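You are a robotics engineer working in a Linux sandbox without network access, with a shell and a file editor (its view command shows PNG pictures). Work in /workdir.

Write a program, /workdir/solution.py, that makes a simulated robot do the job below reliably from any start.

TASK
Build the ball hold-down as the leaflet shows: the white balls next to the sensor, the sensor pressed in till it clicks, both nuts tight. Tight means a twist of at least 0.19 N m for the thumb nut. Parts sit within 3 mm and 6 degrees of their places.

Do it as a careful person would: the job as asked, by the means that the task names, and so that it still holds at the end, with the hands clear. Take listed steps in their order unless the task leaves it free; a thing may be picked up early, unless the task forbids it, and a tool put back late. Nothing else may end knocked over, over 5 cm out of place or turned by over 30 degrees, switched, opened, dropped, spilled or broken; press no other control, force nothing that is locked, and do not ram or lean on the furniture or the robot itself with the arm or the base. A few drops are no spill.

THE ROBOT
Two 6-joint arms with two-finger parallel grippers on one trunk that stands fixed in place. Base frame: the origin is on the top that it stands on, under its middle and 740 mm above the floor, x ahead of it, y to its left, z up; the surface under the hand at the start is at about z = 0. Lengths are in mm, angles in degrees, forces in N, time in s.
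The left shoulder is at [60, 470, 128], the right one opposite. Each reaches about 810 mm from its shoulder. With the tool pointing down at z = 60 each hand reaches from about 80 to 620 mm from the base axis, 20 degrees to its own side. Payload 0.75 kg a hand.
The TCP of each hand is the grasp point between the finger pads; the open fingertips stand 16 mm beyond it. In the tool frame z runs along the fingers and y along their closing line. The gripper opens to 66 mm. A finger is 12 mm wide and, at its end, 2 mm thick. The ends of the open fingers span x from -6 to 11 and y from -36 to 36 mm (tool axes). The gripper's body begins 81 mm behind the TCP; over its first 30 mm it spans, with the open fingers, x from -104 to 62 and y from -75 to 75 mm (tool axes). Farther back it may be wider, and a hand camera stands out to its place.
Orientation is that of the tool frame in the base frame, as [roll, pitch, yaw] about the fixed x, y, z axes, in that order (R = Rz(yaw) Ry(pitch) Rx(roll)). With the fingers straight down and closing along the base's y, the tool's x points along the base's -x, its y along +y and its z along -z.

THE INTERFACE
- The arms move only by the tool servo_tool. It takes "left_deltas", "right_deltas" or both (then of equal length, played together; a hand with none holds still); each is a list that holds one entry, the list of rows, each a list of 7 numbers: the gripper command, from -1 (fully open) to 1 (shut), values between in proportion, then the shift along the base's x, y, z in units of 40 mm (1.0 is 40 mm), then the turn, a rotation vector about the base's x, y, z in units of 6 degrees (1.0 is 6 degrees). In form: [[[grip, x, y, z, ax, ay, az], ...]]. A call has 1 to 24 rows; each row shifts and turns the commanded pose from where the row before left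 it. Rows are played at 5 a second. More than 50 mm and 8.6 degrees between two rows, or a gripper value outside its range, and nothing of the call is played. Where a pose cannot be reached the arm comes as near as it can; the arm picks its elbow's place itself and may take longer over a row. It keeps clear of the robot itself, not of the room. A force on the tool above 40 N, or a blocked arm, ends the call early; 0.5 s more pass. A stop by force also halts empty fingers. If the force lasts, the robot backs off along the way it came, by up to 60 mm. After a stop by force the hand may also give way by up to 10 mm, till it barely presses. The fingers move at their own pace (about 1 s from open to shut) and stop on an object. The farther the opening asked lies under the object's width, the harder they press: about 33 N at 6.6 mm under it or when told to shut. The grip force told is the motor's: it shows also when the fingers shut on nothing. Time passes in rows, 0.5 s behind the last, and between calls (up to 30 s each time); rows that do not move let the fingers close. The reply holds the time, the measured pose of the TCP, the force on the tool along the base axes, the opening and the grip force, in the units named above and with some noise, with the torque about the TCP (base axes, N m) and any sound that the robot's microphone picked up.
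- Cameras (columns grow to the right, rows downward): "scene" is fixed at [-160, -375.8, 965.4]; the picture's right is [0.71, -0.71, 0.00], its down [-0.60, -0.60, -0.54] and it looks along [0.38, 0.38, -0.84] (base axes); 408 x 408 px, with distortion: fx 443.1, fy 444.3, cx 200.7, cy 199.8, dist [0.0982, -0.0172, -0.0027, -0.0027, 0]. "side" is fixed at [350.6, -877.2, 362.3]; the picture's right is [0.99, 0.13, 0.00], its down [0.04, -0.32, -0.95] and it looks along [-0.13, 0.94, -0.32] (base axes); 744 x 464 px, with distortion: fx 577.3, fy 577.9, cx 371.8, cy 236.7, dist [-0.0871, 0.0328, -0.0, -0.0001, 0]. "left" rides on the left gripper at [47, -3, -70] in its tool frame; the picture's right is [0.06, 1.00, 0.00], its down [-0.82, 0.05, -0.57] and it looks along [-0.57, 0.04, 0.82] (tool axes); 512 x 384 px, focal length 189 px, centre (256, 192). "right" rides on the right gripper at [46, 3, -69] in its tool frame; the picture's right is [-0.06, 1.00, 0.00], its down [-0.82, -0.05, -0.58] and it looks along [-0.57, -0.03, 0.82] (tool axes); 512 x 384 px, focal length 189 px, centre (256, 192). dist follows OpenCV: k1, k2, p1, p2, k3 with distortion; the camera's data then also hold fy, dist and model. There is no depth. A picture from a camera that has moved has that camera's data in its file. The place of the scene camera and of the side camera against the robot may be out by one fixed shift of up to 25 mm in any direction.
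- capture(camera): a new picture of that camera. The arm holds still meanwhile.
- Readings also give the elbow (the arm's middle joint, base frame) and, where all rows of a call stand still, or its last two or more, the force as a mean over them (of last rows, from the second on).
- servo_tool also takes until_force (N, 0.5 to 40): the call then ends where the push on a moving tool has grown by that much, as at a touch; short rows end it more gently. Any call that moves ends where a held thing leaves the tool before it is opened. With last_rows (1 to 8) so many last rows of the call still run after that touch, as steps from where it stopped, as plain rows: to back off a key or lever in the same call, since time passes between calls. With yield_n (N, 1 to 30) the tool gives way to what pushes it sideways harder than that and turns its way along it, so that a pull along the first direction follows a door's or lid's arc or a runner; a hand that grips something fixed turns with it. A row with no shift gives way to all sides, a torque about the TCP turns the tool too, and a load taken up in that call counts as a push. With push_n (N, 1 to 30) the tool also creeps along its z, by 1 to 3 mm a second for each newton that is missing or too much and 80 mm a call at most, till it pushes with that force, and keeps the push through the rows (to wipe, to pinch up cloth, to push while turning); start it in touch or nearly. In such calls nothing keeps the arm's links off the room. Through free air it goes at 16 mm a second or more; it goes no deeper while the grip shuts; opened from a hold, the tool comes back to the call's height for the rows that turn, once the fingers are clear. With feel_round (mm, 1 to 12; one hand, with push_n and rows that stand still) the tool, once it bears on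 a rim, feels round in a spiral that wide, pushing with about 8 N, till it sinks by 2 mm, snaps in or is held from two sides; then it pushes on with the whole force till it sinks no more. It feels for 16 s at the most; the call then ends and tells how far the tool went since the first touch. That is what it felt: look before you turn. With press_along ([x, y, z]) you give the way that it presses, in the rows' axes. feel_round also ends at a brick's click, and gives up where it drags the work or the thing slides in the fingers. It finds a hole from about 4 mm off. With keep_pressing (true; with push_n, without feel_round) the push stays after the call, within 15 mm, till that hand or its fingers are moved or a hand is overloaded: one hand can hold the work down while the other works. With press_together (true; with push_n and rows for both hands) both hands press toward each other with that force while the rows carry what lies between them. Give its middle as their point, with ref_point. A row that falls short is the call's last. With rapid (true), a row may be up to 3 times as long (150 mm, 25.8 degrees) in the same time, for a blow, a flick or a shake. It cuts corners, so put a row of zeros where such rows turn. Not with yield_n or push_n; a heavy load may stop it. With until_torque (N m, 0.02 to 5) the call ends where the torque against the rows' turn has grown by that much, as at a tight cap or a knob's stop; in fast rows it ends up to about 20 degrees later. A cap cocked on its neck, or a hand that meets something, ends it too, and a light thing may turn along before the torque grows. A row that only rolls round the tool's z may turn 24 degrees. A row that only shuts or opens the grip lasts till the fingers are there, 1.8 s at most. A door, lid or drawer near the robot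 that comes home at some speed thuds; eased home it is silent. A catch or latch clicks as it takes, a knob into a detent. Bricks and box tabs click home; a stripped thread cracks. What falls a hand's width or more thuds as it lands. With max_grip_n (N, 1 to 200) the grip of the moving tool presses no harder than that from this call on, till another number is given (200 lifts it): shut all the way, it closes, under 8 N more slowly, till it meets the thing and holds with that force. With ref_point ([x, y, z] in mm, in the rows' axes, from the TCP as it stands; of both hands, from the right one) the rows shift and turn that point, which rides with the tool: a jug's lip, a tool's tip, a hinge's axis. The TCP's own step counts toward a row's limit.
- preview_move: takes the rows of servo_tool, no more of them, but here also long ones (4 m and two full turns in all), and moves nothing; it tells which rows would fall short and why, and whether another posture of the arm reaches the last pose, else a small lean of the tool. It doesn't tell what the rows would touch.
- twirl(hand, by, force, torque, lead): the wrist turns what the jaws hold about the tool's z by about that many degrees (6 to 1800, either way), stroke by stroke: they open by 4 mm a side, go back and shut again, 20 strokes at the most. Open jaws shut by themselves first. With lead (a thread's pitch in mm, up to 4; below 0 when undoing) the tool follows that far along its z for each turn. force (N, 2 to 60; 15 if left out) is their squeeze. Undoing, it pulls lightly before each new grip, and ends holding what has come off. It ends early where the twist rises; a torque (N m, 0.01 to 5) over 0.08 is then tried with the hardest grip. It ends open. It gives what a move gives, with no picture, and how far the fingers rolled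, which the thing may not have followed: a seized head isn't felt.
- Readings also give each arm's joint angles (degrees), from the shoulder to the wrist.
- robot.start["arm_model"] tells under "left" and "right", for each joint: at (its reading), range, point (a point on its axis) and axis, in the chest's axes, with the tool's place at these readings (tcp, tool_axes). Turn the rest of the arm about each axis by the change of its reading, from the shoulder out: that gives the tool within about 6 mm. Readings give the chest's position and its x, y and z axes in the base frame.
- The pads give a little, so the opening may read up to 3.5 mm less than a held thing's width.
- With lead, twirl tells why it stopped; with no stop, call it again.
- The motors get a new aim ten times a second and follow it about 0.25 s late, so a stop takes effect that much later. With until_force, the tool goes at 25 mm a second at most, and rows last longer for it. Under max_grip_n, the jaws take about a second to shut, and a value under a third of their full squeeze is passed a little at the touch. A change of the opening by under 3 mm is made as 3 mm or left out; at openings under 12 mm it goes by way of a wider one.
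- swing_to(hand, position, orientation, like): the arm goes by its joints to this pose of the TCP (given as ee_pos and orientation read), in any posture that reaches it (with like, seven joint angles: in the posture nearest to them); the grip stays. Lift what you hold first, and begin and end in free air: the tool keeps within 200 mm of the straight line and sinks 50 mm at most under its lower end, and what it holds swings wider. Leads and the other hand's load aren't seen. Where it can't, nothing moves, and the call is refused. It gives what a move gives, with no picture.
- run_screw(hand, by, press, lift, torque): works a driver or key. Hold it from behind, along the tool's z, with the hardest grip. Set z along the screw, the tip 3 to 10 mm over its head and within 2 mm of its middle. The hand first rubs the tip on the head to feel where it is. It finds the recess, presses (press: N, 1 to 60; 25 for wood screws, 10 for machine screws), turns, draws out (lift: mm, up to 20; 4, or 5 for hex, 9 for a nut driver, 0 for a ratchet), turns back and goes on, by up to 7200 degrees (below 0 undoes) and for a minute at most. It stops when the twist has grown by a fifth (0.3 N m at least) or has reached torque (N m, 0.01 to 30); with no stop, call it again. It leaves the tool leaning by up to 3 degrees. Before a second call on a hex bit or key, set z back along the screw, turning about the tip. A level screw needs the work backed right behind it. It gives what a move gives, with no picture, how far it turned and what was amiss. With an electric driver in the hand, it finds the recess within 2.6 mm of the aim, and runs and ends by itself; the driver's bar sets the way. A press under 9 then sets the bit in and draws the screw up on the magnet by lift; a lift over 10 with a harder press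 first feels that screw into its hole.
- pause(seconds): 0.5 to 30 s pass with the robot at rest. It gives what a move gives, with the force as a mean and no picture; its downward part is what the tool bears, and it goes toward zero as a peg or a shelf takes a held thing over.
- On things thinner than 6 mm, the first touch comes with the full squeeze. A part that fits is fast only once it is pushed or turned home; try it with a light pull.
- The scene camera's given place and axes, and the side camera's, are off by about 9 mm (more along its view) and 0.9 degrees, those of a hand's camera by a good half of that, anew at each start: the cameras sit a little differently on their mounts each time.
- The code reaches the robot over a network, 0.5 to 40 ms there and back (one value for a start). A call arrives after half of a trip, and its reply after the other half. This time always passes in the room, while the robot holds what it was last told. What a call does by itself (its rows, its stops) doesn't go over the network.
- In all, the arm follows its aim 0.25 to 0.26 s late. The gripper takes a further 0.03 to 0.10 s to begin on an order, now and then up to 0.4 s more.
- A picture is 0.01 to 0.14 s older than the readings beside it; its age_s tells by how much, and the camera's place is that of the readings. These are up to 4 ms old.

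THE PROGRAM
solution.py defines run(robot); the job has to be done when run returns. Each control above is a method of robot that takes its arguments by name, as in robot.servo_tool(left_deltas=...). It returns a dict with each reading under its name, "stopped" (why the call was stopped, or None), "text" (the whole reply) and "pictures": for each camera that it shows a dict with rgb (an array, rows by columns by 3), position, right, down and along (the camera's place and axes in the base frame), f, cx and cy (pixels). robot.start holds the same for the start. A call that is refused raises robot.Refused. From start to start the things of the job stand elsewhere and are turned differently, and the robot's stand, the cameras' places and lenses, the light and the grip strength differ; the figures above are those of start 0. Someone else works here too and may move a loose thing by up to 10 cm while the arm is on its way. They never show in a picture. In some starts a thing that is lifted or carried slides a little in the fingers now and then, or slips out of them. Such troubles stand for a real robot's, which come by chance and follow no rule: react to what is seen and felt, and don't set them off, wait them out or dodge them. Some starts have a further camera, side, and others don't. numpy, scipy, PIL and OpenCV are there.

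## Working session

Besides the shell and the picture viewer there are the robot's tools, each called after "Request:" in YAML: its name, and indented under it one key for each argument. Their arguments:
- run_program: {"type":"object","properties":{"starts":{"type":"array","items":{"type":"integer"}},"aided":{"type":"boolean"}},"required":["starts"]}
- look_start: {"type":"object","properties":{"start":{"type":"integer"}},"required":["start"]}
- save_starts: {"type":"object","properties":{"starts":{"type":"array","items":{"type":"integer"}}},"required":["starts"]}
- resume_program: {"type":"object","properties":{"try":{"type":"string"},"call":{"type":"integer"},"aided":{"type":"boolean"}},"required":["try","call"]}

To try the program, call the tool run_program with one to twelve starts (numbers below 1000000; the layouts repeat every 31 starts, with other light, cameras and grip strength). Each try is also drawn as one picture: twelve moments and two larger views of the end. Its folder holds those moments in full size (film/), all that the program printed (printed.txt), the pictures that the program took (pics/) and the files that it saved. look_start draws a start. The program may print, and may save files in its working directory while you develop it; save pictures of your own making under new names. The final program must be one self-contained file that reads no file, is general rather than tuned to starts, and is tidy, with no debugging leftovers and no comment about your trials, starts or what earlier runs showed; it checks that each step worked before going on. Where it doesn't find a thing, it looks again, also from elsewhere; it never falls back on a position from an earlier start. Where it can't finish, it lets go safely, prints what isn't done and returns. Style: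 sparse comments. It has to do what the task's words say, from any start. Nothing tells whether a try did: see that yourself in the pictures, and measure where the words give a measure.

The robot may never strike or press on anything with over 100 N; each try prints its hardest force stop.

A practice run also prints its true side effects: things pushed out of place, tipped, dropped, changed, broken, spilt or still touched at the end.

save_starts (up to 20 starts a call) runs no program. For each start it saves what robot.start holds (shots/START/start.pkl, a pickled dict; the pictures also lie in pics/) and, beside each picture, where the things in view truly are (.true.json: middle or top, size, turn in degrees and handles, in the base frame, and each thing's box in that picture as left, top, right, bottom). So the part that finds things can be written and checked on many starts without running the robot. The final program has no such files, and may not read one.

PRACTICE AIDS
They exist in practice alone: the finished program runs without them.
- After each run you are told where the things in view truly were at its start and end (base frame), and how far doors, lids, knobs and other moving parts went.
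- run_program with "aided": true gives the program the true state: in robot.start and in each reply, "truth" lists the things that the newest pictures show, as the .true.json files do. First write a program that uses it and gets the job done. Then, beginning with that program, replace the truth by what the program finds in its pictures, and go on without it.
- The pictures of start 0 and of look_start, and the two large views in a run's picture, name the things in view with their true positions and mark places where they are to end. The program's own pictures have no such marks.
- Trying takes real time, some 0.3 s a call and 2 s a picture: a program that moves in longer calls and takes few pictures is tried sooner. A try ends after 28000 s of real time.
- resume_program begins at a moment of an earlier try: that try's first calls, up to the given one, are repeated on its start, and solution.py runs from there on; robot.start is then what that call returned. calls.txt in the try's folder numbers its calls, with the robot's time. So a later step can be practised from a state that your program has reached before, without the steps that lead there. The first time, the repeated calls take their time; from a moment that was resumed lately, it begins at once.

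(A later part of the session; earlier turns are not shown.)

```bash
cd /workdir; cat runs/035_start2/log.txt | sed 's/  */ /g' | cut -c1-150
```

```text
 286 down cover [-1.1 0.7 3. ] [-0.6 0.4 -4.4] [ -0.5 0.3 -10.4] [ -0.4 0.1 -15.3] [ 0.8 -0.2 -20.6]
 289 the cover [279 19 31 y87 t0]
 305 down nut [0.4 0.1 4.4] [-0.3 0.2 -2.4] [-1.8 0.2 -6.3] [ -2. 0.4 -10.9]
 325 down nut [-2.4 -0.1 3.7] [ 2.2 0.5 -4.2] [ 4.4 1. -11.1]
 328 the nuts [279 19 31 y87 t0]
 341 grasp z 58.3 q6 -149.8 T 0.00 w 25.2 [ 0.3 0.2 13.7] [-0.1 1.6 0.1] -62/87 z58 
 342 run q6 2.1 T 0.08 w 25.2 [-1.4 -0.5 13.4] [-2.4 3.3 0.1] 146/87 z58 
 343 run q6 149.9 T 0.07 w 25.2 [-0.6 0.9 12.7] [-0.9 0. 0.8] -1/87 z57 
 348 grasp z 58.0 q6 -149.6 T -0.00 w 24.8 [-0.3 0.1 13.4] [0.1 0.1 0. ] -1/87 z57 
 349 run q6 1.9 T 0.06 w 24.8 [-2.5 -0.7 13.3] [-0.8 3. -0.5] -152/87 z57 
 350 run q6 149.3 T 0.10 w 24.8 [ 0.5 1.1 12.8] [ 0. -0.8 -0.4] 60/88 z56 
 356 grasp z 56.7 q6 -150.1 T -0.02 w 24.8 [ 0.2 0.1 14.5] [-0.8 0.7 0.1] 60/88 z56 
 357 run q6 1.8 T 0.03 w 24.8 [-1.2 -0.4 14.1] [-1.4 1.5 0.8] -92/88 z56 
 358 run q6 149.4 T 0.05 w 24.8 [-0.2 0.7 14. ] [ 0. 0.6 -0.2] 120/88 z56 
 367 grasp z 55.8 q6 -150.3 T -0.04 w 24.8 [ 0.6 -0.2 11.7] [ 0.3 -0.6 0.1] 120/88 z56 
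 368 run q6 1.3 T 0.05 w 24.8 [-0.6 -0. 11.3] [-0.9 0.4 0.2] -30/88 z55 
 369 run q6 149.4 T 0.07 w 24.8 [ 1.2 0.3 11.1] [-0.6 0.3 0.1] -178/88 z55 
 374 grasp z 55.1 q6 -149.8 T -0.06 w 24.8 [-0.2 -0.1 12.9] [0.2 0.7 0.2] -178/88 z55 
 375 run q6 1.6 T 0.07 w 24.8 [-2.2 -0.8 12.4] [-1.1 3.5 1.4] 31/88 z54 
 376 run q6 149.3 T 0.07 w 24.8 [ 0.5 0.5 12. ] [-0.7 0.3 -0.8] -116/88 z54 
 382 grasp z 54.2 q6 -149.8 T 0.01 w 25.2 [ 0.6 -0. 13.6] [ 0.6 0.5 -0.3] -117/88 z54 
 383 run q6 1.9 T 0.05 w 24.8 [-1.3 -0.4 13.2] [-0.3 1.9 0.3] 92/88 z53 
 384 run q6 149.3 T 0.03 w 24.8 [ 0.7 0.7 13.1] [-1.6 1. -0.4] -56/89 z53 
 390 grasp z 53.6 q6 -150.3 T -0.00 w 24.8 [-0.6 -0.1 14.1] [-1.3 1.5 -0.2] -56/89 z53 
 391 run q6 1.4 T 0.04 w 24.8 [-2.3 -0.9 13.8] [-1.7 4.8 0.1] 154/88 z53 
 392 run q6 149.4 T 0.04 w 24.8 [-1. 0.8 13.7] [-0.4 0.7 0.6] 6/89 z52 
 397 grasp z 54.9 q6 -150.0 T 0.01 w 24.8 [-0.1 -0.5 12.2] [0.2 0.8 0.2] 6/89 z52 
 398 run q6 -58.9 T -0.18 w 24.8 [-1.6 -1.4 12. ] [ 0.3 -0.3 1. ] -77/89 z52 STOP
 399 step q6 -56.8 T 0.31 w 24.8 [-1.7 -1.4 12. ] [ 0.1 -0.7 -0.5] -77/89 z52 
 400 step q6 -52.4 T 0.24 w 24.8 [-2.1 -1.4 12. ] [-0.2 -0.6 -0.9] -79/89 z52 
 401 step q6 -48.6 T 0.27 w 24.8 [-3. -1.3 12. ] [-0.8 1.7 5.7] -79/89 z52 
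 409 regrasp q6 -60.3 T -0.00 w 24.8 [ 3.9 0.2 13.1] [-0.9 2.5 1.6] -79/88 z52 
 410 step q6 -58.7 T 0.28 w 24.8 [ 3.9 0. 13.1] [-1. 0.5 0.2] -79/88 z52 
 411 step q6 -55.4 T 0.28 w 24.8 [ 4. -0.1 13.1] [0.2 1.7 1.2] -80/88 z52 
 412 step q6 -52.6 T 0.30 w 24.8 [ 4.1 -0.2 13.1] [-1. 1.1 0.6] -81/88 z52 
 413 step q6 -49.5 T 0.24 w 25.2 [ 4.3 -0.2 13.1] [-0.3 0.3 -0.3] -81/88 z52 
 414 step q6 -46.5 T 0.28 w 25.2 [ 4.4 -0.3 13. ] [-0.1 -0.1 2.5] -82/88 z52 
 415 step q6 -43.7 T 0.22 w 25.2 [ 4.4 -0.4 13.1] [-0.2 0.1 0.2] -82/88 z52 
 416 step q6 -40.2 T 0.17 w 25.2 [ 4.3 -0.5 13.2] [-1.2 -0.3 -0.3] -82/88 z52 
 417 step q6 -37.7 T 0.17 w 24.8 [ 4.1 -0.5 13.2] [-0.3 0.1 -1.4] -82/88 z52 
 418 step q6 -34.4 T 0.18 w 24.8 [ 4.2 -0.7 13.3] [-0.8 -0.7 0.4] -82/88 z52 
 419 step q6 -31.6 T 0.22 w 24.8 [ 3.9 -0.8 13.3] [-0.8 -1.2 0.5] -82/88 z52 
 420 step q6 -28.7 T 0.23 w 24.8 [ 3.9 -0.9 13.4] [-1.5 -0.4 -0.6] -82/88 z52 
 421 step q6 -25.5 T 0.21 w 24.5 [ 4. -1.1 13.5] [-0.6 0.1 -0.9] -83/88 z52 
 422 step q6 -22.7 T 0.20 w 24.8 [ 3.8 -1.2 13.5] [-1.1 0.6 -0.2] -83/88 z52 
 423 step q6 -19.4 T 0.19 w 24.8 [ 3.7 -1.2 13.5] [-1.6 0.6 0.4] -83/88 z52 
 424 step q6 -16.5 T 0.15 w 24.8 [ 3.6 -1.3 13.5] [ 0.3 -0.7 -0.4] -83/88 z52 
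 425 step q6 -13.5 T 0.18 w 24.8 [ 3.4 -1.2 13.4] [-0.1 0.6 0. ] -83/88 z52 
 431 regrasp q6 -52.8 T 0.07 w 24.8 [ 2.9 -0.6 11.4] [ 2.1 -2.9 -0.2] -83/88 z52 
 432 fast q6 -10.2 T 0.27 w 24.8 [ 0.9 -1.1 11.5] [-1.6 1. -0.4] -83/88 z52 
 440 regrasp q6 -47.0 T -0.02 w 25.2 [ 3.2 -0.3 10.5] [ 0.2 -0.8 1.1] -83/88 z52 
 441 wiggle q6 -42.1 T -0.21 w 25.2 [ 3.2 -0.4 10.7] [0.3 0.5 0.3] -83/88 z52 
 442 wiggle q6 -38.0 T -0.26 w 24.8 [ 2.8 -0.5 10.8] [-0.3 0.4 0.2] -82/88 z52 
 443 wiggle q6 -34.1 T -0.20 w 24.8 [ 4.3 -0.7 10.4] [0.6 0.1 0.3] -82/88 z52 
 444 wiggle q6 -30.2 T -0.15 w 24.8 [ 4.6 -0.8 10.4] [ 0.9 -1.6 -0.9] -82/88 z52 
 450 regrasp q6 -39.6 T -0.04 w 24.8 [ 3.1 -0.3 13.5] [-0.1 -0.2 -0.1] -82/88 z52 
 451 rapid q6 9.6 T 0.14 w 24.8 [ 4.8 -1.7 12.7] [ 0.8 -3.9 1.6] -82/88 z52 
 458 regrasp q6 -36.2 T -0.05 w 24.8 [ 2.4 -0.4 13. ] [0.9 0.5 1.2] -82/88 z52 
 460 shut on the move q6 -21.5 T 0.26 w 24.8 [ 4.2 -0.4 13.3] [ 1.5 -2.2 0.6] -82/88 z52 
 464 shut on the move q6 -14.5 T 0.21 w 24.8 [ 3.6 -0.6 13.5] [ 1.4 -0.5 0.2] -82/88 z52 
 468 shut on the move q6 -7.6 T 0.26 w 24.8 [ 5.1 -0.9 13.5] [-0.5 -3.1 1. ] -83/88 z52 
 477 regrasp q6 -30.4 T -0.02 w 24.8 [ 3. -0.2 11.9] [ 0.7 -1.1 0. ] -83/88 z52 
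 478 step q6 -32.6 T -0.28 w 24.8 [ 3.1 -0.1 11.8] [ 0.6 -0.7 1.4] -82/88 z52 
 479 step q6 -35.5 T -0.26 w 24.8 [ 2.7 -0.1 11.9] [ 0.3 -0.4 0.3] -82/88 z52 
 480 step q6 -38.6 T -0.24 w 24.8 [ 2.5 0. 11.9] [1.7 0.9 0.6] -79/88 z52 
 481 step q6 -41.9 T -0.22 w 24.8 [ 0.5 0.1 12.1] [-0.6 0.9 -0.5] -77/89 z52 
 482 step q6 -44.8 T -0.23 w 24.8 [ 0.4 0. 12.2] [-2.2 1.1 -0.3] -74/89 z52 
 483 step q6 -48.3 T -0.13 w 24.8 [ 0.4 0. 12.2] [-0.2 1.3 -0.4] -71/89 z52 
 484 step q6 -50.8 T -0.15 w 24.8 [ 0.3 0.1 12.2] [-0.2 2.5 0.8] -68/89 z52 
 485 step q6 -53.8 T -0.16 w 24.8 [ 0.3 -0. 12.1] [-0.7 1.8 0.6] -65/89 z52 
 494 grasp z 56.8 q6 -150.5 T -0.01 w 25.2 [-0.4 0.5 12.8] [0.7 0.7 4. ] 50/89 z58 
 495 run q6 -58.3 T -0.02 w 25.2 [-0.2 -0.8 12.6] [ 0.1 0.8 -0.4] -42/89 z58 STOP
 496 step q6 -55.1 T 0.07 w 25.2 [-0.2 -0.9 12.6] [-1. -0.2 0.1] -46/89 z58 
 497 step q6 -51.2 T 0.03 w 25.2 [-0.4 -0.9 12.6] [ 0. -1.4 -1.3] -50/89 z58 
 498 step q6 -47.1 T 0.01 w 25.2 [-0.4 -1. 12.6] [-0.2 1. -0.1] -54/89 z58 
 499 run q6 104.8 T 0.03 w 25.2 [-1.6 0.6 12.2] [ 0.1 0.5 -1.8] 154/89 z57 
 500 run q6 149.1 T 0.07 w 25.2 [-0.9 1. 12.1] [ 1.1 1.3 -1.6] 110/89 z57 
 505 grasp z 56.0 q6 -150.0 T -0.03 w 24.5 [ 0.1 0.3 13.1] [ 0.4 -0.6 0.8] 110/89 z57 
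 506 run q6 1.2 T 0.03 w 24.5 [-1.1 -0.8 12.4] [0.3 0. 0.3] -41/89 z57 
 507 run q6 148.9 T 0.08 w 24.5 [-0.8 0.7 12.1] [0.6 0. 0.3] 171/89 z56 
 515 grasp z 55.1 q6 -150.2 T 0.00 w 24.8 [ 0.3 0.2 13.3] [ 0.5 0.6 -1.1] 171/89 z56 
 516 run q6 1.3 T 0.01 w 24.8 [-0.7 -0.7 12.9] [-0.4 1.1 -0.1] 20/89 z56 
 517 run q6 149.2 T 0.04 w 24.8 [ 0.1 1.6 12.5] [ 1.3 -0.9 -1. ] -128/89 z56 
 526 grasp z 54.5 q6 -150.0 T -0.01 w 25.2 [-1.1 0.2 13.4] [ 0.8 1.8 -0.7] -127/89 z56 
 527 run q6 1.5 T 0.07 w 25.2 [-2. -0.6 13. ] [-1.5 -0.9 0.1] 82/89 z55 
 528 run q6 149.2 T 0.02 w 25.2 [-1.5 1. 12.7] [ 1.2 2.5 -0.1] -66/89 z55 
 537 grasp z 53.6 q6 -149.9 T 0.04 w 24.8 [ 0.2 0.5 14. ] [1.2 3.2 0.6] -65/89 z55 
 538 run q6 -118.0 T -0.03 w 24.8 [ 0.6 -0.1 14. ] [ 0.2 -0.2 -0.6] -97/88 z55 STOP
 539 step q6 -115.3 T 0.07 w 24.8 [ 0.6 -0.1 13.9] [ 0.3 -0.8 0. ] -99/88 z55 
 540 step q6 -111.0 T 0.05 w 24.8 [ 0.6 -0.2 14. ] [-0.1 0.1 0.5] -104/88 z55 
 541 step q6 -107.4 T 0.05 w 24.8 [ 0.6 -0.3 13.9] [ 0.3 -1.5 1.6] -108/88 z55 
 542 run q6 44.7 T -0.00 w 24.8 [-1.8 -0.4 13.5] [-1.4 -0.8 1.5] 100/88 z54 
 543 run q6 148.9 T 0.04 w 24.5 [-0.4 1.3 13.3] [ 0.2 0.6 -0.6] -4/88 z54 
 549 grasp z 52.7 q6 -150.5 T -0.02 w 24.5 [ 0.1 0.8 14.4] [-0.6 -2. -0.6] -4/88 z54 
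 550 run q6 -101.2 T -0.01 w 24.5 [ 0.5 0.3 14.3] [-0.9 -1.4 0.9] -53/88 z54 
 551 run q6 -51.2 T 0.06 w 24.5 [ 0.4 -0.4 14.2] [-1.3 -2. -0.6] -103/88 z54 
 552 run q6 -1.3 T 0.03 w 24.5 [-0.1 -0.8 13.9] [-2.2 -2.2 2.3] -153/88 z53 
 553 run q6 48.9 T 0.06 w 24.5 [-0.8 -0.7 13.9] [-0.7 -1.1 -0.3] 157/88 z53 
 554 run q6 98.8 T 0.01 w 24.5 [-0.9 0.4 13.8] [ 0.5 -0.5 -0.1] 107/88 z53 
 555 run q6 148.9 T 0.02 w 24.5 [-0.3 1. 13.7] [0.2 0. 0.1] 57/88 z53 
 566 grasp z 51.7 q6 -150.2 T 0.00 w 25.2 [ 1.1 -0.1 12. ] [-0.6 0. -0.4] 58/88 z53 
 567 run q6 -101.1 T 0.04 w 25.2 [ 1. -0.6 11.9] [ 0.2 0.1 -0.2] 9/88 z53 
 568 run q6 -50.7 T 0.03 w 25.2 [ 0.4 -0.9 11.9] [-0.1 0.5 -0.4] -42/88 z53 
 569 run q6 -0.7 T 0.05 w 25.2 [-0.4 -0.6 11.7] [ 0.6 0.5 -0.1] -92/88 z53 
 570 run q6 49.4 T 0.02 w 25.2 [-0.6 0.2 11.6] [ 0. 0.4 -0.2] -142/88 z52 
 571 run q6 99.2 T 0.02 w 24.8 [-0. 1. 11.5] [ 0.6 -0.1 0. ] 169/88 z52 
 572 run q6 149.5 T 0.03 w 24.8 [ 0.9 1. 11.4] [-0.6 -0.1 0.6] 119/88 z52 
 577 grasp z 50.9 q6 -149.6 T 0.05 w 24.8 [-0.6 0.3 13.2] [-0.9 -1.8 -0.4] 118/88 z52 
 578 run q6 -100.3 T 0.02 w 24.8 [-0.1 -0.4 12.7] [-1. 0.4 0.2] 69/88 z52 
 579 run q6 -74.2 T -0.15 w 24.8 [-0.3 -0.7 12.6] [ 0.5 -0.2 0.2] 43/88 z52 STOP
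 580 step q6 -71.6 T 0.18 w 24.8 [-0.4 -0.8 12.6] [ 1.2 -0.1 -0.1] 40/88 z52 
 581 step q6 -67.8 T 0.21 w 24.8 [-0.4 -0.8 12.6] [ 0.2 0.6 -0.2] 37/88 z52 
 582 step q6 -63.9 T 0.19 w 24.8 [-0.3 -0.8 12.6] [0.7 0.5 0.6] 37/88 z52 
 590 regrasp q6 -60.0 T 0.01 w 24.5 [ 2.6 -0.1 10.9] [2.8 2.8 0.1] 36/88 z52 
 591 step q6 -57.6 T 0.19 w 24.8 [ 2.3 -0.1 10.9] [ 0.1 -0.1 0.1] 36/88 z52 
 592 step q6 -54.7 T 0.20 w 24.8 [ 2. -0.1 10.8] [-0.4 0.3 0.1] 36/88 z52 
 593 step q6 -52.1 T 0.24 w 24.8 [ 1.9 -0.2 10.8] [0.9 0.9 0.3] 35/88 z52 
 594 step q6 -49.0 T 0.28 w 24.8 [ 1.8 -0.4 10.9] [1.6 0.6 0.5] 33/88 z52 
 595 step q6 -46.0 T 0.30 w 24.8 [ 1.7 -0.6 10.9] [ 1. 0.1 -0.1] 32/88 z52 
 596 step q6 -42.9 T 0.25 w 25.2 [ 1.6 -0.7 10.9] [ 0.5 0.1 -0.8] 32/88 z52 
 597 step q6 -39.6 T 0.22 w 25.2 [ 1.8 -0.8 11. ] [-0.2 0. -0.4] 32/88 z52 
 598 step q6 -36.9 T 0.10 w 25.2 [ 1.7 -1. 11. ] [ 0. 0.6 -0.1] 31/88 z52 
 599 step q6 -33.4 T 0.15 w 25.2 [ 1.7 -1.4 11.2] [ 0.7 -0.7 -0.1] 31/88 z52 
 600 step q6 -30.6 T 0.14 w 24.8 [ 1.8 -1.4 11.2] [-0.2 -1.2 0.9] 31/88 z52 
 601 step q6 -27.6 T 0.16 w 24.8 [ 1.6 -1.4 11.2] [0.5 0.1 0. ] 31/88 z52 
 602 step q6 -24.4 T 0.15 w 24.8 [ 2. -1.4 11.3] [0.4 0.2 0.5] 31/88 z52 
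 603 step q6 -21.9 T 0.26 w 24.8 [ 1.6 -1.5 11.3] [0.9 0. 1. ] 31/88 z52 
 604 step q6 -18.9 T 0.22 w 24.5 [ 2.2 -1.4 11.3] [2.4 0.7 1.7] 30/88 z52 
 605 step q6 -15.7 T 0.19 w 24.8 [ 1.6 -1.4 11.3] [1.1 0.3 0.1] 30/88 z52 
 606 step q6 -13.1 T 0.20 w 24.8 [ 2. -1.5 11.3] [0.4 1.3 0.2] 30/88 z52 
 613 regrasp q6 -53.0 T -0.05 w 24.8 [ 2.5 -0. 12.2] [-0.5 -0.9 -0.5] 30/88 z52 
 614 fast q6 -9.7 T 0.17 w 24.8 [ 3.3 -0.2 12.2] [2. 0.7 0.3] 30/88 z52 
 624 regrasp q6 -46.9 T 0.04 w 24.8 [ 3.4 0.5 13.3] [ 0.4 -0.2 0.1] 30/88 z52 
 625 wiggle q6 -42.0 T -0.15 w 25.2 [ 4. 0.3 13.3] [0.8 0.3 0.1] 30/88 z52 
 626 wiggle q6 -38.2 T -0.22 w 25.2 [ 5.7 0.2 12.8] [0. 1. 0.6] 30/88 z52 
 627 wiggle q6 -34.0 T -0.20 w 24.8 [ 5.7 0.2 12.5] [1.1 4. 0.5] 34/88 z52 
 628 wiggle q6 -29.8 T -0.14 w 24.8 [ 5. 0.3 12.8] [ 1.8 2.5 -0.3] 37/88 z52 
 636 regrasp q6 -40.0 T -0.02 w 25.2 [ 2.6 0. 11.8] [2.2 1.8 1. ] 37/88 z52 
 637 rapid q6 11.9 T 0.18 w 25.2 [ 3.4 -0. 10.9] [ 2.5 2.4 -0.5] 26/88 z52 
 644 regrasp q6 -35.9 T 0.03 w 25.2 [ 1.8 -0.2 12.2] [ 1. 1.9 -0.3] 26/87 z52 
 646 shut on the move q6 -20.5 T 0.18 w 24.8 [ 2.2 -0.5 10.8] [1.4 2.4 1. ] 26/87 z52 
 650 shut on the move q6 -13.9 T 0.25 w 24.8 [ 3.4 -0.6 10.9] [2.6 3.2 0.3] 25/87 z52 
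 654 shut on the move q6 -6.6 T 0.16 w 24.8 [ 2.3 -0.6 11.2] [ 1.1 3.4 -0.6] 25/87 z52 
 663 regrasp q6 -30.2 T -0.00 w 25.2 [ 2.3 0.4 12.5] [2.7 2.5 0.4] 25/87 z52 
 664 step q6 -33.0 T -0.19 w 25.2 [ 2.2 0.5 12.6] [ 0.5 0.6 -0.7] 25/87 z52 
 665 step q6 -36.3 T -0.01 w 25.2 [ 1.8 0.2 12.6] [-0.3 1.2 -0.6] 25/87 z52 
 666 step q6 -39.0 T -0.09 w 24.8 [ 1.1 0.2 12.6] [ 0.2 -0.8 -0.1] 25/87 z52 
 667 step q6 -42.7 T -0.13 w 24.8 [ 0.5 0.2 12.6] [ 0.6 -0.7 0.1] 26/87 z52 
 668 step q6 -45.4 T -0.20 w 24.8 [ 0.2 0.3 12.7] [-0.7 -1. 0.8] 26/87 z52 
 669 step q6 -49.0 T -0.25 w 24.8 [-0.5 0.2 13. ] [-0.7 -1.9 0.1] 26/87 z52 
 670 step q6 -51.9 T -0.24 w 24.8 [-0.8 0.3 13. ] [-1. -1.5 0.7] 26/87 z52 
 671 step q6 -55.4 T -0.20 w 24.8 [-1.5 0.1 13.1] [-0.1 -1.2 -1.2] 26/87 z52 
 673 tightening the nuts [273 19 31 y87 t0]
```

```bash
cd /workdir; wc -l src/*.py; cat build.sh
```

```text
     3 src/ck.py
    47 src/dev.py
   287 src/m1_arm.py
   315 src/m2_view.py
   266 src/m3_parts.py
   173 src/m4_plan.py
   124 src/m5_setup.py
   271 src/m6_handle.py
   350 src/m7_job.py
     0 src/x0.py
     8 src/x1.py
     8 src/x2.py
    36 src/x3.py
    49 src/x4.py
    34 src/x5.py
    57 src/x6.py
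  2028 total
#!/bin/bash
# usage: build.sh [tail files]; no args = final program (lines ending in #dev are dropped)
cd /workdir/src
if [ $# = 0 ]; then cat m[0-9]_*.py | grep -v '#dev$' > ../solution.py; else cat m[0-9]_*.py dev.py "$@" > ../solution.py; fi
python -m py_compile ../solution.py && wc -l ../solution.py
```

```bash
cd /workdir; cat src/m7_job.py
```

```text
# ---------------------------------------------------------------- building the parts in

PLACES = {"cup": HOLES + 5 * UP, "steel": HOLES[:4] - 3 * UP, "white": HOLES[4:] - 3 * UP,
          "sensor": [SOCKET + 10 * UP], "cover": [29 * UP], "nut": STUDS + 32 * UP}
BALL_DROP = 20.
STUD_MOUTH = 36.5


class Fitter(Hands):
    """Takes the held part from above its place into it."""
    sensor_clicked = False

    def take_aim(self, plan, R, height):
        """Looks at the carrier and the held part from just above the goal. Gives the carrier as seen."""
        for lift in (height, height + 45):
            plan.arm.reach(self.room.carrier.world(plan.goal.place) - R @ self.held.p + lift * UP, R, 4.)
            view = plan.arm.capture()
            self.check_hold()
            carrier = self.room.follow_carrier(view, self.held)
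            if carrier:
                if self.held.kind not in BALLS:
                    self.inspect_hold(view)
                return carrier
        raise Trouble("the carrier is not where it was")

    def tip_in(self, arm, R, foot, mouth, depth):
        """Tips the held part so that one edge of its foot dips into a hole, slides it to the wall and rights it."""
        high = np.cross(R[:, 1], UP)
        high *= np.sign(high @ (mouth - arm.shoulder))
        tipped = exp_rot(np.cross(high, UP) * 8 * DEG) @ R
        start = mouth + 2.5 * high
        arm.reach(start + 6 * UP - tipped @ foot, tipped, 2.5)
        arm.aim(foot, start, 1.)
        path = [arm.meant]
        for p, axes, pace in ((start - 3 * UP, tipped, 3.), (mouth - 2.5 * high - 6 * UP, tipped, 3.),
                              (mouth - 9 * UP, R, 4.), (mouth - (depth + 2) * UP, R, 4.)):
            path += list(arm.paced(arm.straight(path[-1], p - axes @ foot, axes), pace))
        arm.follow(path[1:], touching=True)
        log("in", arm.point(foot) - mouth)  #dev
        return (mouth - arm.point(foot))[2] > .5 * depth

    def work_down(self, arm, R, foot, mouth, depth, circles=0):
        """Lowers the held part from the mouth by about depth. Where it is held up, it circles under a light push."""
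        arm.reach(mouth + 3.5 * UP - R @ foot, R, 1.5)
        arm.aim(foot, mouth, .6)
        sunk, stalls = (mouth - arm.point(foot))[2], 0
        p, R = arm.fk(arm.meant)
        mouth_meant = p + R @ foot + sunk * UP
        trail = [arm.point(foot) - mouth]  #dev
        while sunk < depth - 2.5 and stalls < circles + 2:
            level = mouth_meant - min(max(sunk, -1) + (7 if stalls == 1 else 5), depth + 4) * UP
            path = list(arm.paced(arm.straight(arm.meant, level - R @ foot, R), 3.))
            for a in np.arange(1, 17) * np.pi / 8 if stalls > 1 else []:
                radius = 1.6 * stalls * min(1, a, 6.4 - a)
                turned = turn(2, .4 * DEG * radius * np.sin(2 * a)) @ R
                path.append(arm.ik(level + radius * turn(2, a)[:, 0] - turned @ foot, turned))
            arm.follow(path, touching=True)
            self.check_hold()
            before, sunk = max(sunk, -1), (mouth - arm.point(foot))[2]
            stalls = stalls + 1 if sunk < before + 1.5 else 0
            trail.append(arm.point(foot) - mouth)  #dev
        log("down", self.held.kind, *np.array(trail) @ R * [1, 1, -1])  #dev
        return sunk >= depth - 4.5

    def fit_cup(self, plan, R):
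        for _ in range(4):
            mouth = self.take_aim(plan, R, 26.).world(at(plan.goal.place, 0))
            if self.tip_in(plan.arm, self.righted(R), self.held.world([0, 0, -17]), mouth, 12.):
                return self.let_go()
        raise Trouble("the cup does not go in")

    def fit_ball(self, plan, R):
        """Lowers the ball until the cup's rim centres it, and lets it slip from the fingers."""
        arm = plan.arm
        over = self.take_aim(plan, R, BALL_DROP + 18).world(plan.goal.place + BALL_DROP * UP)
        arm.reach(over + 4 * UP - R @ self.held.p, R, 2.)
        arm.aim(self.held.p, over, 1.)
        p, R = arm.fk(arm.meant)
        arm.line(p + (over - arm.point(self.held.p) - 2 * UP)[2] * UP, R, 3., touching=True)
        self.check_hold()
        log("drop", arm.point(self.held.p) - over)  #dev
        self.let_go(4.)

    def fit_sensor(self, plan, R):
        arm = plan.arm
        arm.clicked = False
        for _ in range(5):
            mouth = self.take_aim(plan, R, 28.).world(SOCKET)
            if self.work_down(arm, self.righted(R), self.held.world([0, 0, -28]), mouth, 14., 2):
                for push in (15, 22):
                    if not arm.clicked:
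                        arm.press(push)
                        log("pressed", push, arm.point(self.held.world([0, 0, -28])) - mouth, arm.clicked)  #dev
                self.sensor_clicked = arm.clicked
                return self.let_go(7., plan.goal.hover)
        raise Trouble("the sensor does not go in")

    def click_sensor_home(self):
        """Presses on the sensor's top with shut fingers, unless it has clicked already."""
        tips = seat_for("sensor", 0.) + TIPS_BELOW["sensor"] * UP
        for push in (20, 26, 30):
            if self.sensor_clicked:
                return
            top = self.room.carrier.world(SOCKET + 20 * UP)
            stances = {arm: self.stance(arm, top + 4 * UP, fan(YAWS, 0.), tips, 0., ("fitted",), 30.) for arm in self.arms}
            arm = min(self.arms, key=lambda arm: stances[arm][0])
            cost, R = stances[arm]
            if not np.isfinite(cost):
                break
            arm.opening, arm.clicked = OPEN, False
            carrier = self.room.follow_carrier(self.look_from(arm, arm.ik(top + 30 * UP - R @ tips, R)))
            top = carrier.world(SOCKET + 20 * UP) if carrier else top
            arm.grip(4.)
            arm.reach(top + 8 * UP - R @ tips, R)
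            arm.aim(tips, top)
            arm.line(top - R @ tips, R, 4., touching=True)
            arm.press(push)
            log("pushed", push, arm.point(tips) - top, arm.clicked)  #dev
            self.sensor_clicked = arm.clicked
            self.lift(arm, HOVER)
        if not self.sensor_clicked:
            print("not done: the sensor was not heard to click")

    def fit_cover(self, plan, R):
        for _ in range(5):
            carrier = self.take_aim(plan, R, 32.)
            yaw = Frame(carrier.p, carrier.yaw).facing(Thing("cover", None, R @ self.held.R).yaw).yaw
            R = turn(2, yaw) @ self.held.R.T
            if self.work_down(plan.arm, R, self.held.world([0, 0, -15]), carrier.world(STUD_MOUTH * UP), 20.5, 2):
                return self.let_go(12., plan.goal.hover)
        raise Trouble("the cover does not go onto the studs")

    def fit_nut(self, plan, R):
        for probe in ((0, 0), (0, 0), (1.3, 0), (-1.3, 0), (0, 1.3), (0, -1.3)):
            mouth = self.take_aim(plan, R, 18.).world(at(plan.goal.place, STUD_MOUTH)) + R @ at(probe, 0)
            if self.work_down(plan.arm, self.righted(R), self.held.world([0, 0, -7]), mouth, 10.5):
                return self.let_go(12., plan.goal.hover)
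        raise Trouble("the nut does not go onto the stud")


# ---------------------------------------------------------------- the nuts

NUT_SEAT = np.array([0., 0., 13.])
NUT_OPENING = 36.
SEATED_NUT = 26.
ROLL_FRICTION = .03
TIGHT, TWIST_AIMED_AT = .215, .26


class Screwer(Fitter):
    """Turns a nut down stroke by stroke with the wrist. Twists are in N m."""

    def sweep(self, arm, p):
        """The first and the last roll of the longest stroke that this arm has room for round a nut at p."""
        rolls = np.arange(-150, 151, 10) * DEG
        q = arm.ik(p + NUT_SEAT + np.array([[0.], [24.]]) * UP, np.array([attitude(0.)] * 2))
        poses = np.c_[np.tile(q[0, :5], (len(rolls), 1)), rolls]
        clear = self.room.clearance(arm, poses, gripper_cloud(NUT_OPENING), ("plate", "studs", "fitted")) > 5
        clear &= arm.allowed(poses) & arm.allowed(np.r_[q[1, :5], 0])
        runs = [run for run in np.split(rolls, np.flatnonzero(np.diff(clear)) + 1) if clear[rolls == run[0]]]
        run = max(runs, key=len, default=[0.])
        return run[0], run[-1]

    def above(self, arm, p, roll):
        return np.r_[arm.ik(p + NUT_SEAT, attitude(0.))[:5], roll]

    def grasp_nut(self, arm, nut):
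        """Centres the open fingers on a nut on its stud and shuts them. Gives the nut as seen."""
        for _ in range(3):
            view = arm.capture()
            self.room.follow_carrier(view)
            nut, fit = fit_standing(view, nut, (12, 8, 5, 3, 2, 1.5), 2.5)
            if fit.support < .45:
                raise Trouble("the nut is not seen on its stud")
            p, R = arm.fk(self.above(arm, nut.p, arm.meant[5]))
            error = arm.pose()[0] - p
            if norm(error[:2]) > 3 or abs(error[2]) > 1.7 or arm.pose()[1][2, 2] > -np.cos(1.6 * DEG):
                arm.reach(p, R, 1.7, 12.)
            if norm(error) < 8:
                break
        arm.aim(NUT_SEAT, nut.p)
        arm.grip(0.)
        if not arm.holds("nut"):
            raise Trouble("the fingers miss the nut")
        return nut

    def run_down(self, arm, last):
        """Turns the nut until the stroke ends. Tells whether it met resistance before that."""
        while arm.meant[5] < last - DEG:
            free = arm.roll(min(last, arm.meant[5] + 152 * DEG), 8., holding=True, until_torque=.13)
            if not free or arm.twist > .13:
                return True
        return False

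    def draw_up(self, arm, last):
        """Turns the nut on in small steps, until it is tight or the fingers slip. Gives the twist that it took."""
        twists, best = [0.], 0.
        while arm.meant[5] < last + 6 * DEG and len(twists) < 14 and best < TWIST_AIMED_AT:
            arm.roll(arm.meant[5] + 4 * DEG, holding=True)
            twists.append(arm.twist - ROLL_FRICTION)
            best = max(best, np.mean(twists[-2:]))
            if len(twists) > 3 and np.mean(twists[-2:]) < max(.07, best - .07):
                break
        log("twists", *("%.2f" % t for t in twists[1:]), truths("carrier"))  #dev
        return best

    def screw_down(self, place):
        nut = Thing("nut", self.room.carrier.world(place), np.eye(3))
        sweeps = {arm: self.sweep(arm, at(nut.p, PLATE_TOP + SEATED_NUT)) for arm in self.arms}
        arm = max(self.arms, key=lambda arm: np.ptp(sweeps[arm]) - norm(nut.p - arm.shoulder) / 300)
        first, last = sweeps[arm]
        if last - first < 50 * DEG:
            raise Trouble("there is no room to turn the nut")
        arm.opening = NUT_OPENING
        self.travel(arm, self.above(arm, nut.p + 24 * UP, first))
        carrier = self.room.follow_carrier(arm.capture())
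        nut.p = carrier.world(place) if carrier else nut.p
        turned, tries = 0., 0
        while turned < 20 * np.pi and tries < 5:
            nut = self.grasp_nut(arm, nut)
            place[2] = nut.p[2] - PLATE_TOP
            twist = 0.
            while twist < .1 and self.run_down(arm, last):
                twist = self.draw_up(arm, last)
            log("stroke", arm.name, "%.0f..%.0f z %.1f" % (first / DEG, arm.q[5] / DEG, nut.p[2]), arm.point(NUT_SEAT) - nut.p, truths("carrier"))  #dev
            turned, tries = turned + arm.q[5] - first, tries + (twist >= .1)
            arm.grip(NUT_OPENING)
            if twist >= TIGHT and place[2] < SEATED_NUT + 3:
                return self.lift(arm, HOVER)
            arm.roll(first)
        raise Trouble("the nut does not get tight")


# ---------------------------------------------------------------- the job

class Job(Screwer):
    def vacant(self, kind):
        taken = [thing.p for thing in self.room.fitted if thing.kind == kind]
        return [place for place in PLACES[kind] if all(norm((p - place)[:2]) > 1 for p in taken)]

    def lacking(self, kind):
        return sum(thing.kind == kind for thing in self.room.things) < len(self.vacant(kind))

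    def confirm(self, view, kind, place):
        """Counts a part as built in if the picture shows it in its place."""
        part = Thing(kind, np.array(place), np.eye(3))
        self.room.fitted.append(part)
        carrier = self.room.follow_carrier(view)
        if not (carrier and sits_there(view, Thing(kind, carrier.world(place), carrier.R))):
            self.room.fitted.remove(part)
        return part in self.room.fitted

    def take_stock(self, kind, near, roll):
        """Finds the carrier and the parts of this kind again, beginning near a point."""
        self.room.update(self.overlook(at(near, 0), 240., roll))
        view = self.find_carrier_again()
        for place in self.vacant(kind):
            self.confirm(view, kind, place)
        self.room.update(view)
        for spot in sorted(SEARCH_SPOTS, key=lambda spot: norm(spot - near)):
            if self.lacking(kind):
                self.room.update(self.overlook(spot, 240., roll))

    def goals(self, kind):
        wishes = {"cup": dict(ignore=("plate",)),
                  "sensor": dict(ignore=("plate",), hover=33., tilts=(0, 10, 20, -12)),
                  "cover": dict(ignore=("plate", "fitted"), hover=35., yaws=self.room.carrier.yaw + BOTH_WAYS),
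                  "nut": dict(ignore=("plate", "studs"), hover=24., tilts=(0, 10, 20, -12, -22))}.get(kind, dict(ignore=("plate", "fitted")))
        rise = BALL_DROP * UP * (kind in BALLS)
        return [Goal(self.room.carrier.world(place + rise), place=place, **wishes) for place in self.vacant(kind)]

    def fill(self, kind):
        """Builds in all parts of a kind."""
        install = {"cup": self.fit_cup, "sensor": self.fit_sensor, "cover": self.fit_cover,
                   "nut": self.fit_nut}.get(kind, self.fit_ball)
        upset, rolls = self.lacking(kind), [0., 1.3, -1.3]
        for _ in range(len(PLACES[kind]) + 10):
            try:
                if upset:
                    near = self.busy.pose()[0]
                    self.empty_hand()
                    self.take_stock(kind, near, rolls[0])
                if self.vacant(kind):
                    plan = self.fetch(kind, self.goals(kind))
                    mark("fetched", kind=kind, arm=plan.arm.name, place=plan.goal.place, state=dump_state(self))  #dev
                    install(plan, self.carry(plan))
                    if not self.confirm(plan.arm.capture(), kind, plan.goal.place):
                        raise Trouble("the %s is not seen in its place" % NAMES[kind])
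                if not self.vacant(kind):
                    return
                upset = False
            except Trouble as trouble:
                print(trouble)
                log("TROUBLE", trouble, self.busy.name, self.busy.pose()[0], self.busy.width, self.busy.reply["stopped"])  #dev
                mark("trouble", text=str(trouble), state=dump_state(self))  #dev
                upset, rolls = True, rolls[isinstance(trouble, DeadEnd):]
                if not rolls:
                    break
        raise Trouble("gave up on the %s" % NAMES[kind])

    def tighten(self, nut):
        for _ in range(4):
            try:
                return self.screw_down(nut.p)
            except Trouble as trouble:
                print(trouble)
                log("TROUBLE", trouble, self.busy.name, self.busy.pose()[0], self.busy.width, self.busy.reply["stopped"])  #dev
                self.busy.grip(NUT_OPENING)
                self.lift(self.busy, HOVER)
                self.find_carrier_again()
        raise Trouble("gave up on tightening a nut")

    def tighten_nuts(self):
        for nut in [thing for thing in self.room.fitted if thing.kind == "nut"][::-1]:
            self.tighten(nut)

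    def steps(self):
        return [("finding the carrier", self.set_up),
                ("the cups", partial(self.fill, "cup")),
                ("the steel balls", partial(self.fill, "steel")),
                ("the white balls", partial(self.fill, "white")),
                ("the sensor", partial(self.fill, "sensor")),
                ("pressing the sensor home", self.click_sensor_home),
                ("the cover", partial(self.fill, "cover")),
                ("the nuts", partial(self.fill, "nut")),
                ("tightening the nuts", self.tighten_nuts)]

    def stand_clear(self):
        self.empty_hand()
        for arm in sorted(self.arms, key=lambda arm: arm is not self.busy):
            self.travel(arm, self.home(arm))


def run(robot):
    job = Job(robot)
    steps = job.steps()
    try:
        while steps:
            steps[0][1]()
            mark("state", kind=steps[0][0], state=dump_state(job))  #dev
            log(steps[0][0], truths("carrier"))  #dev
            steps.pop(0)
    except (Trouble, robot.Refused) as trouble:
        print(trouble)
    try:
        job.stand_clear()
    except (Trouble, robot.Refused) as trouble:
        print("not done: standing clear,", trouble)
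    print("not done: " + ", ".join(name for name, _ in steps) if steps else "all steps gone through")
```

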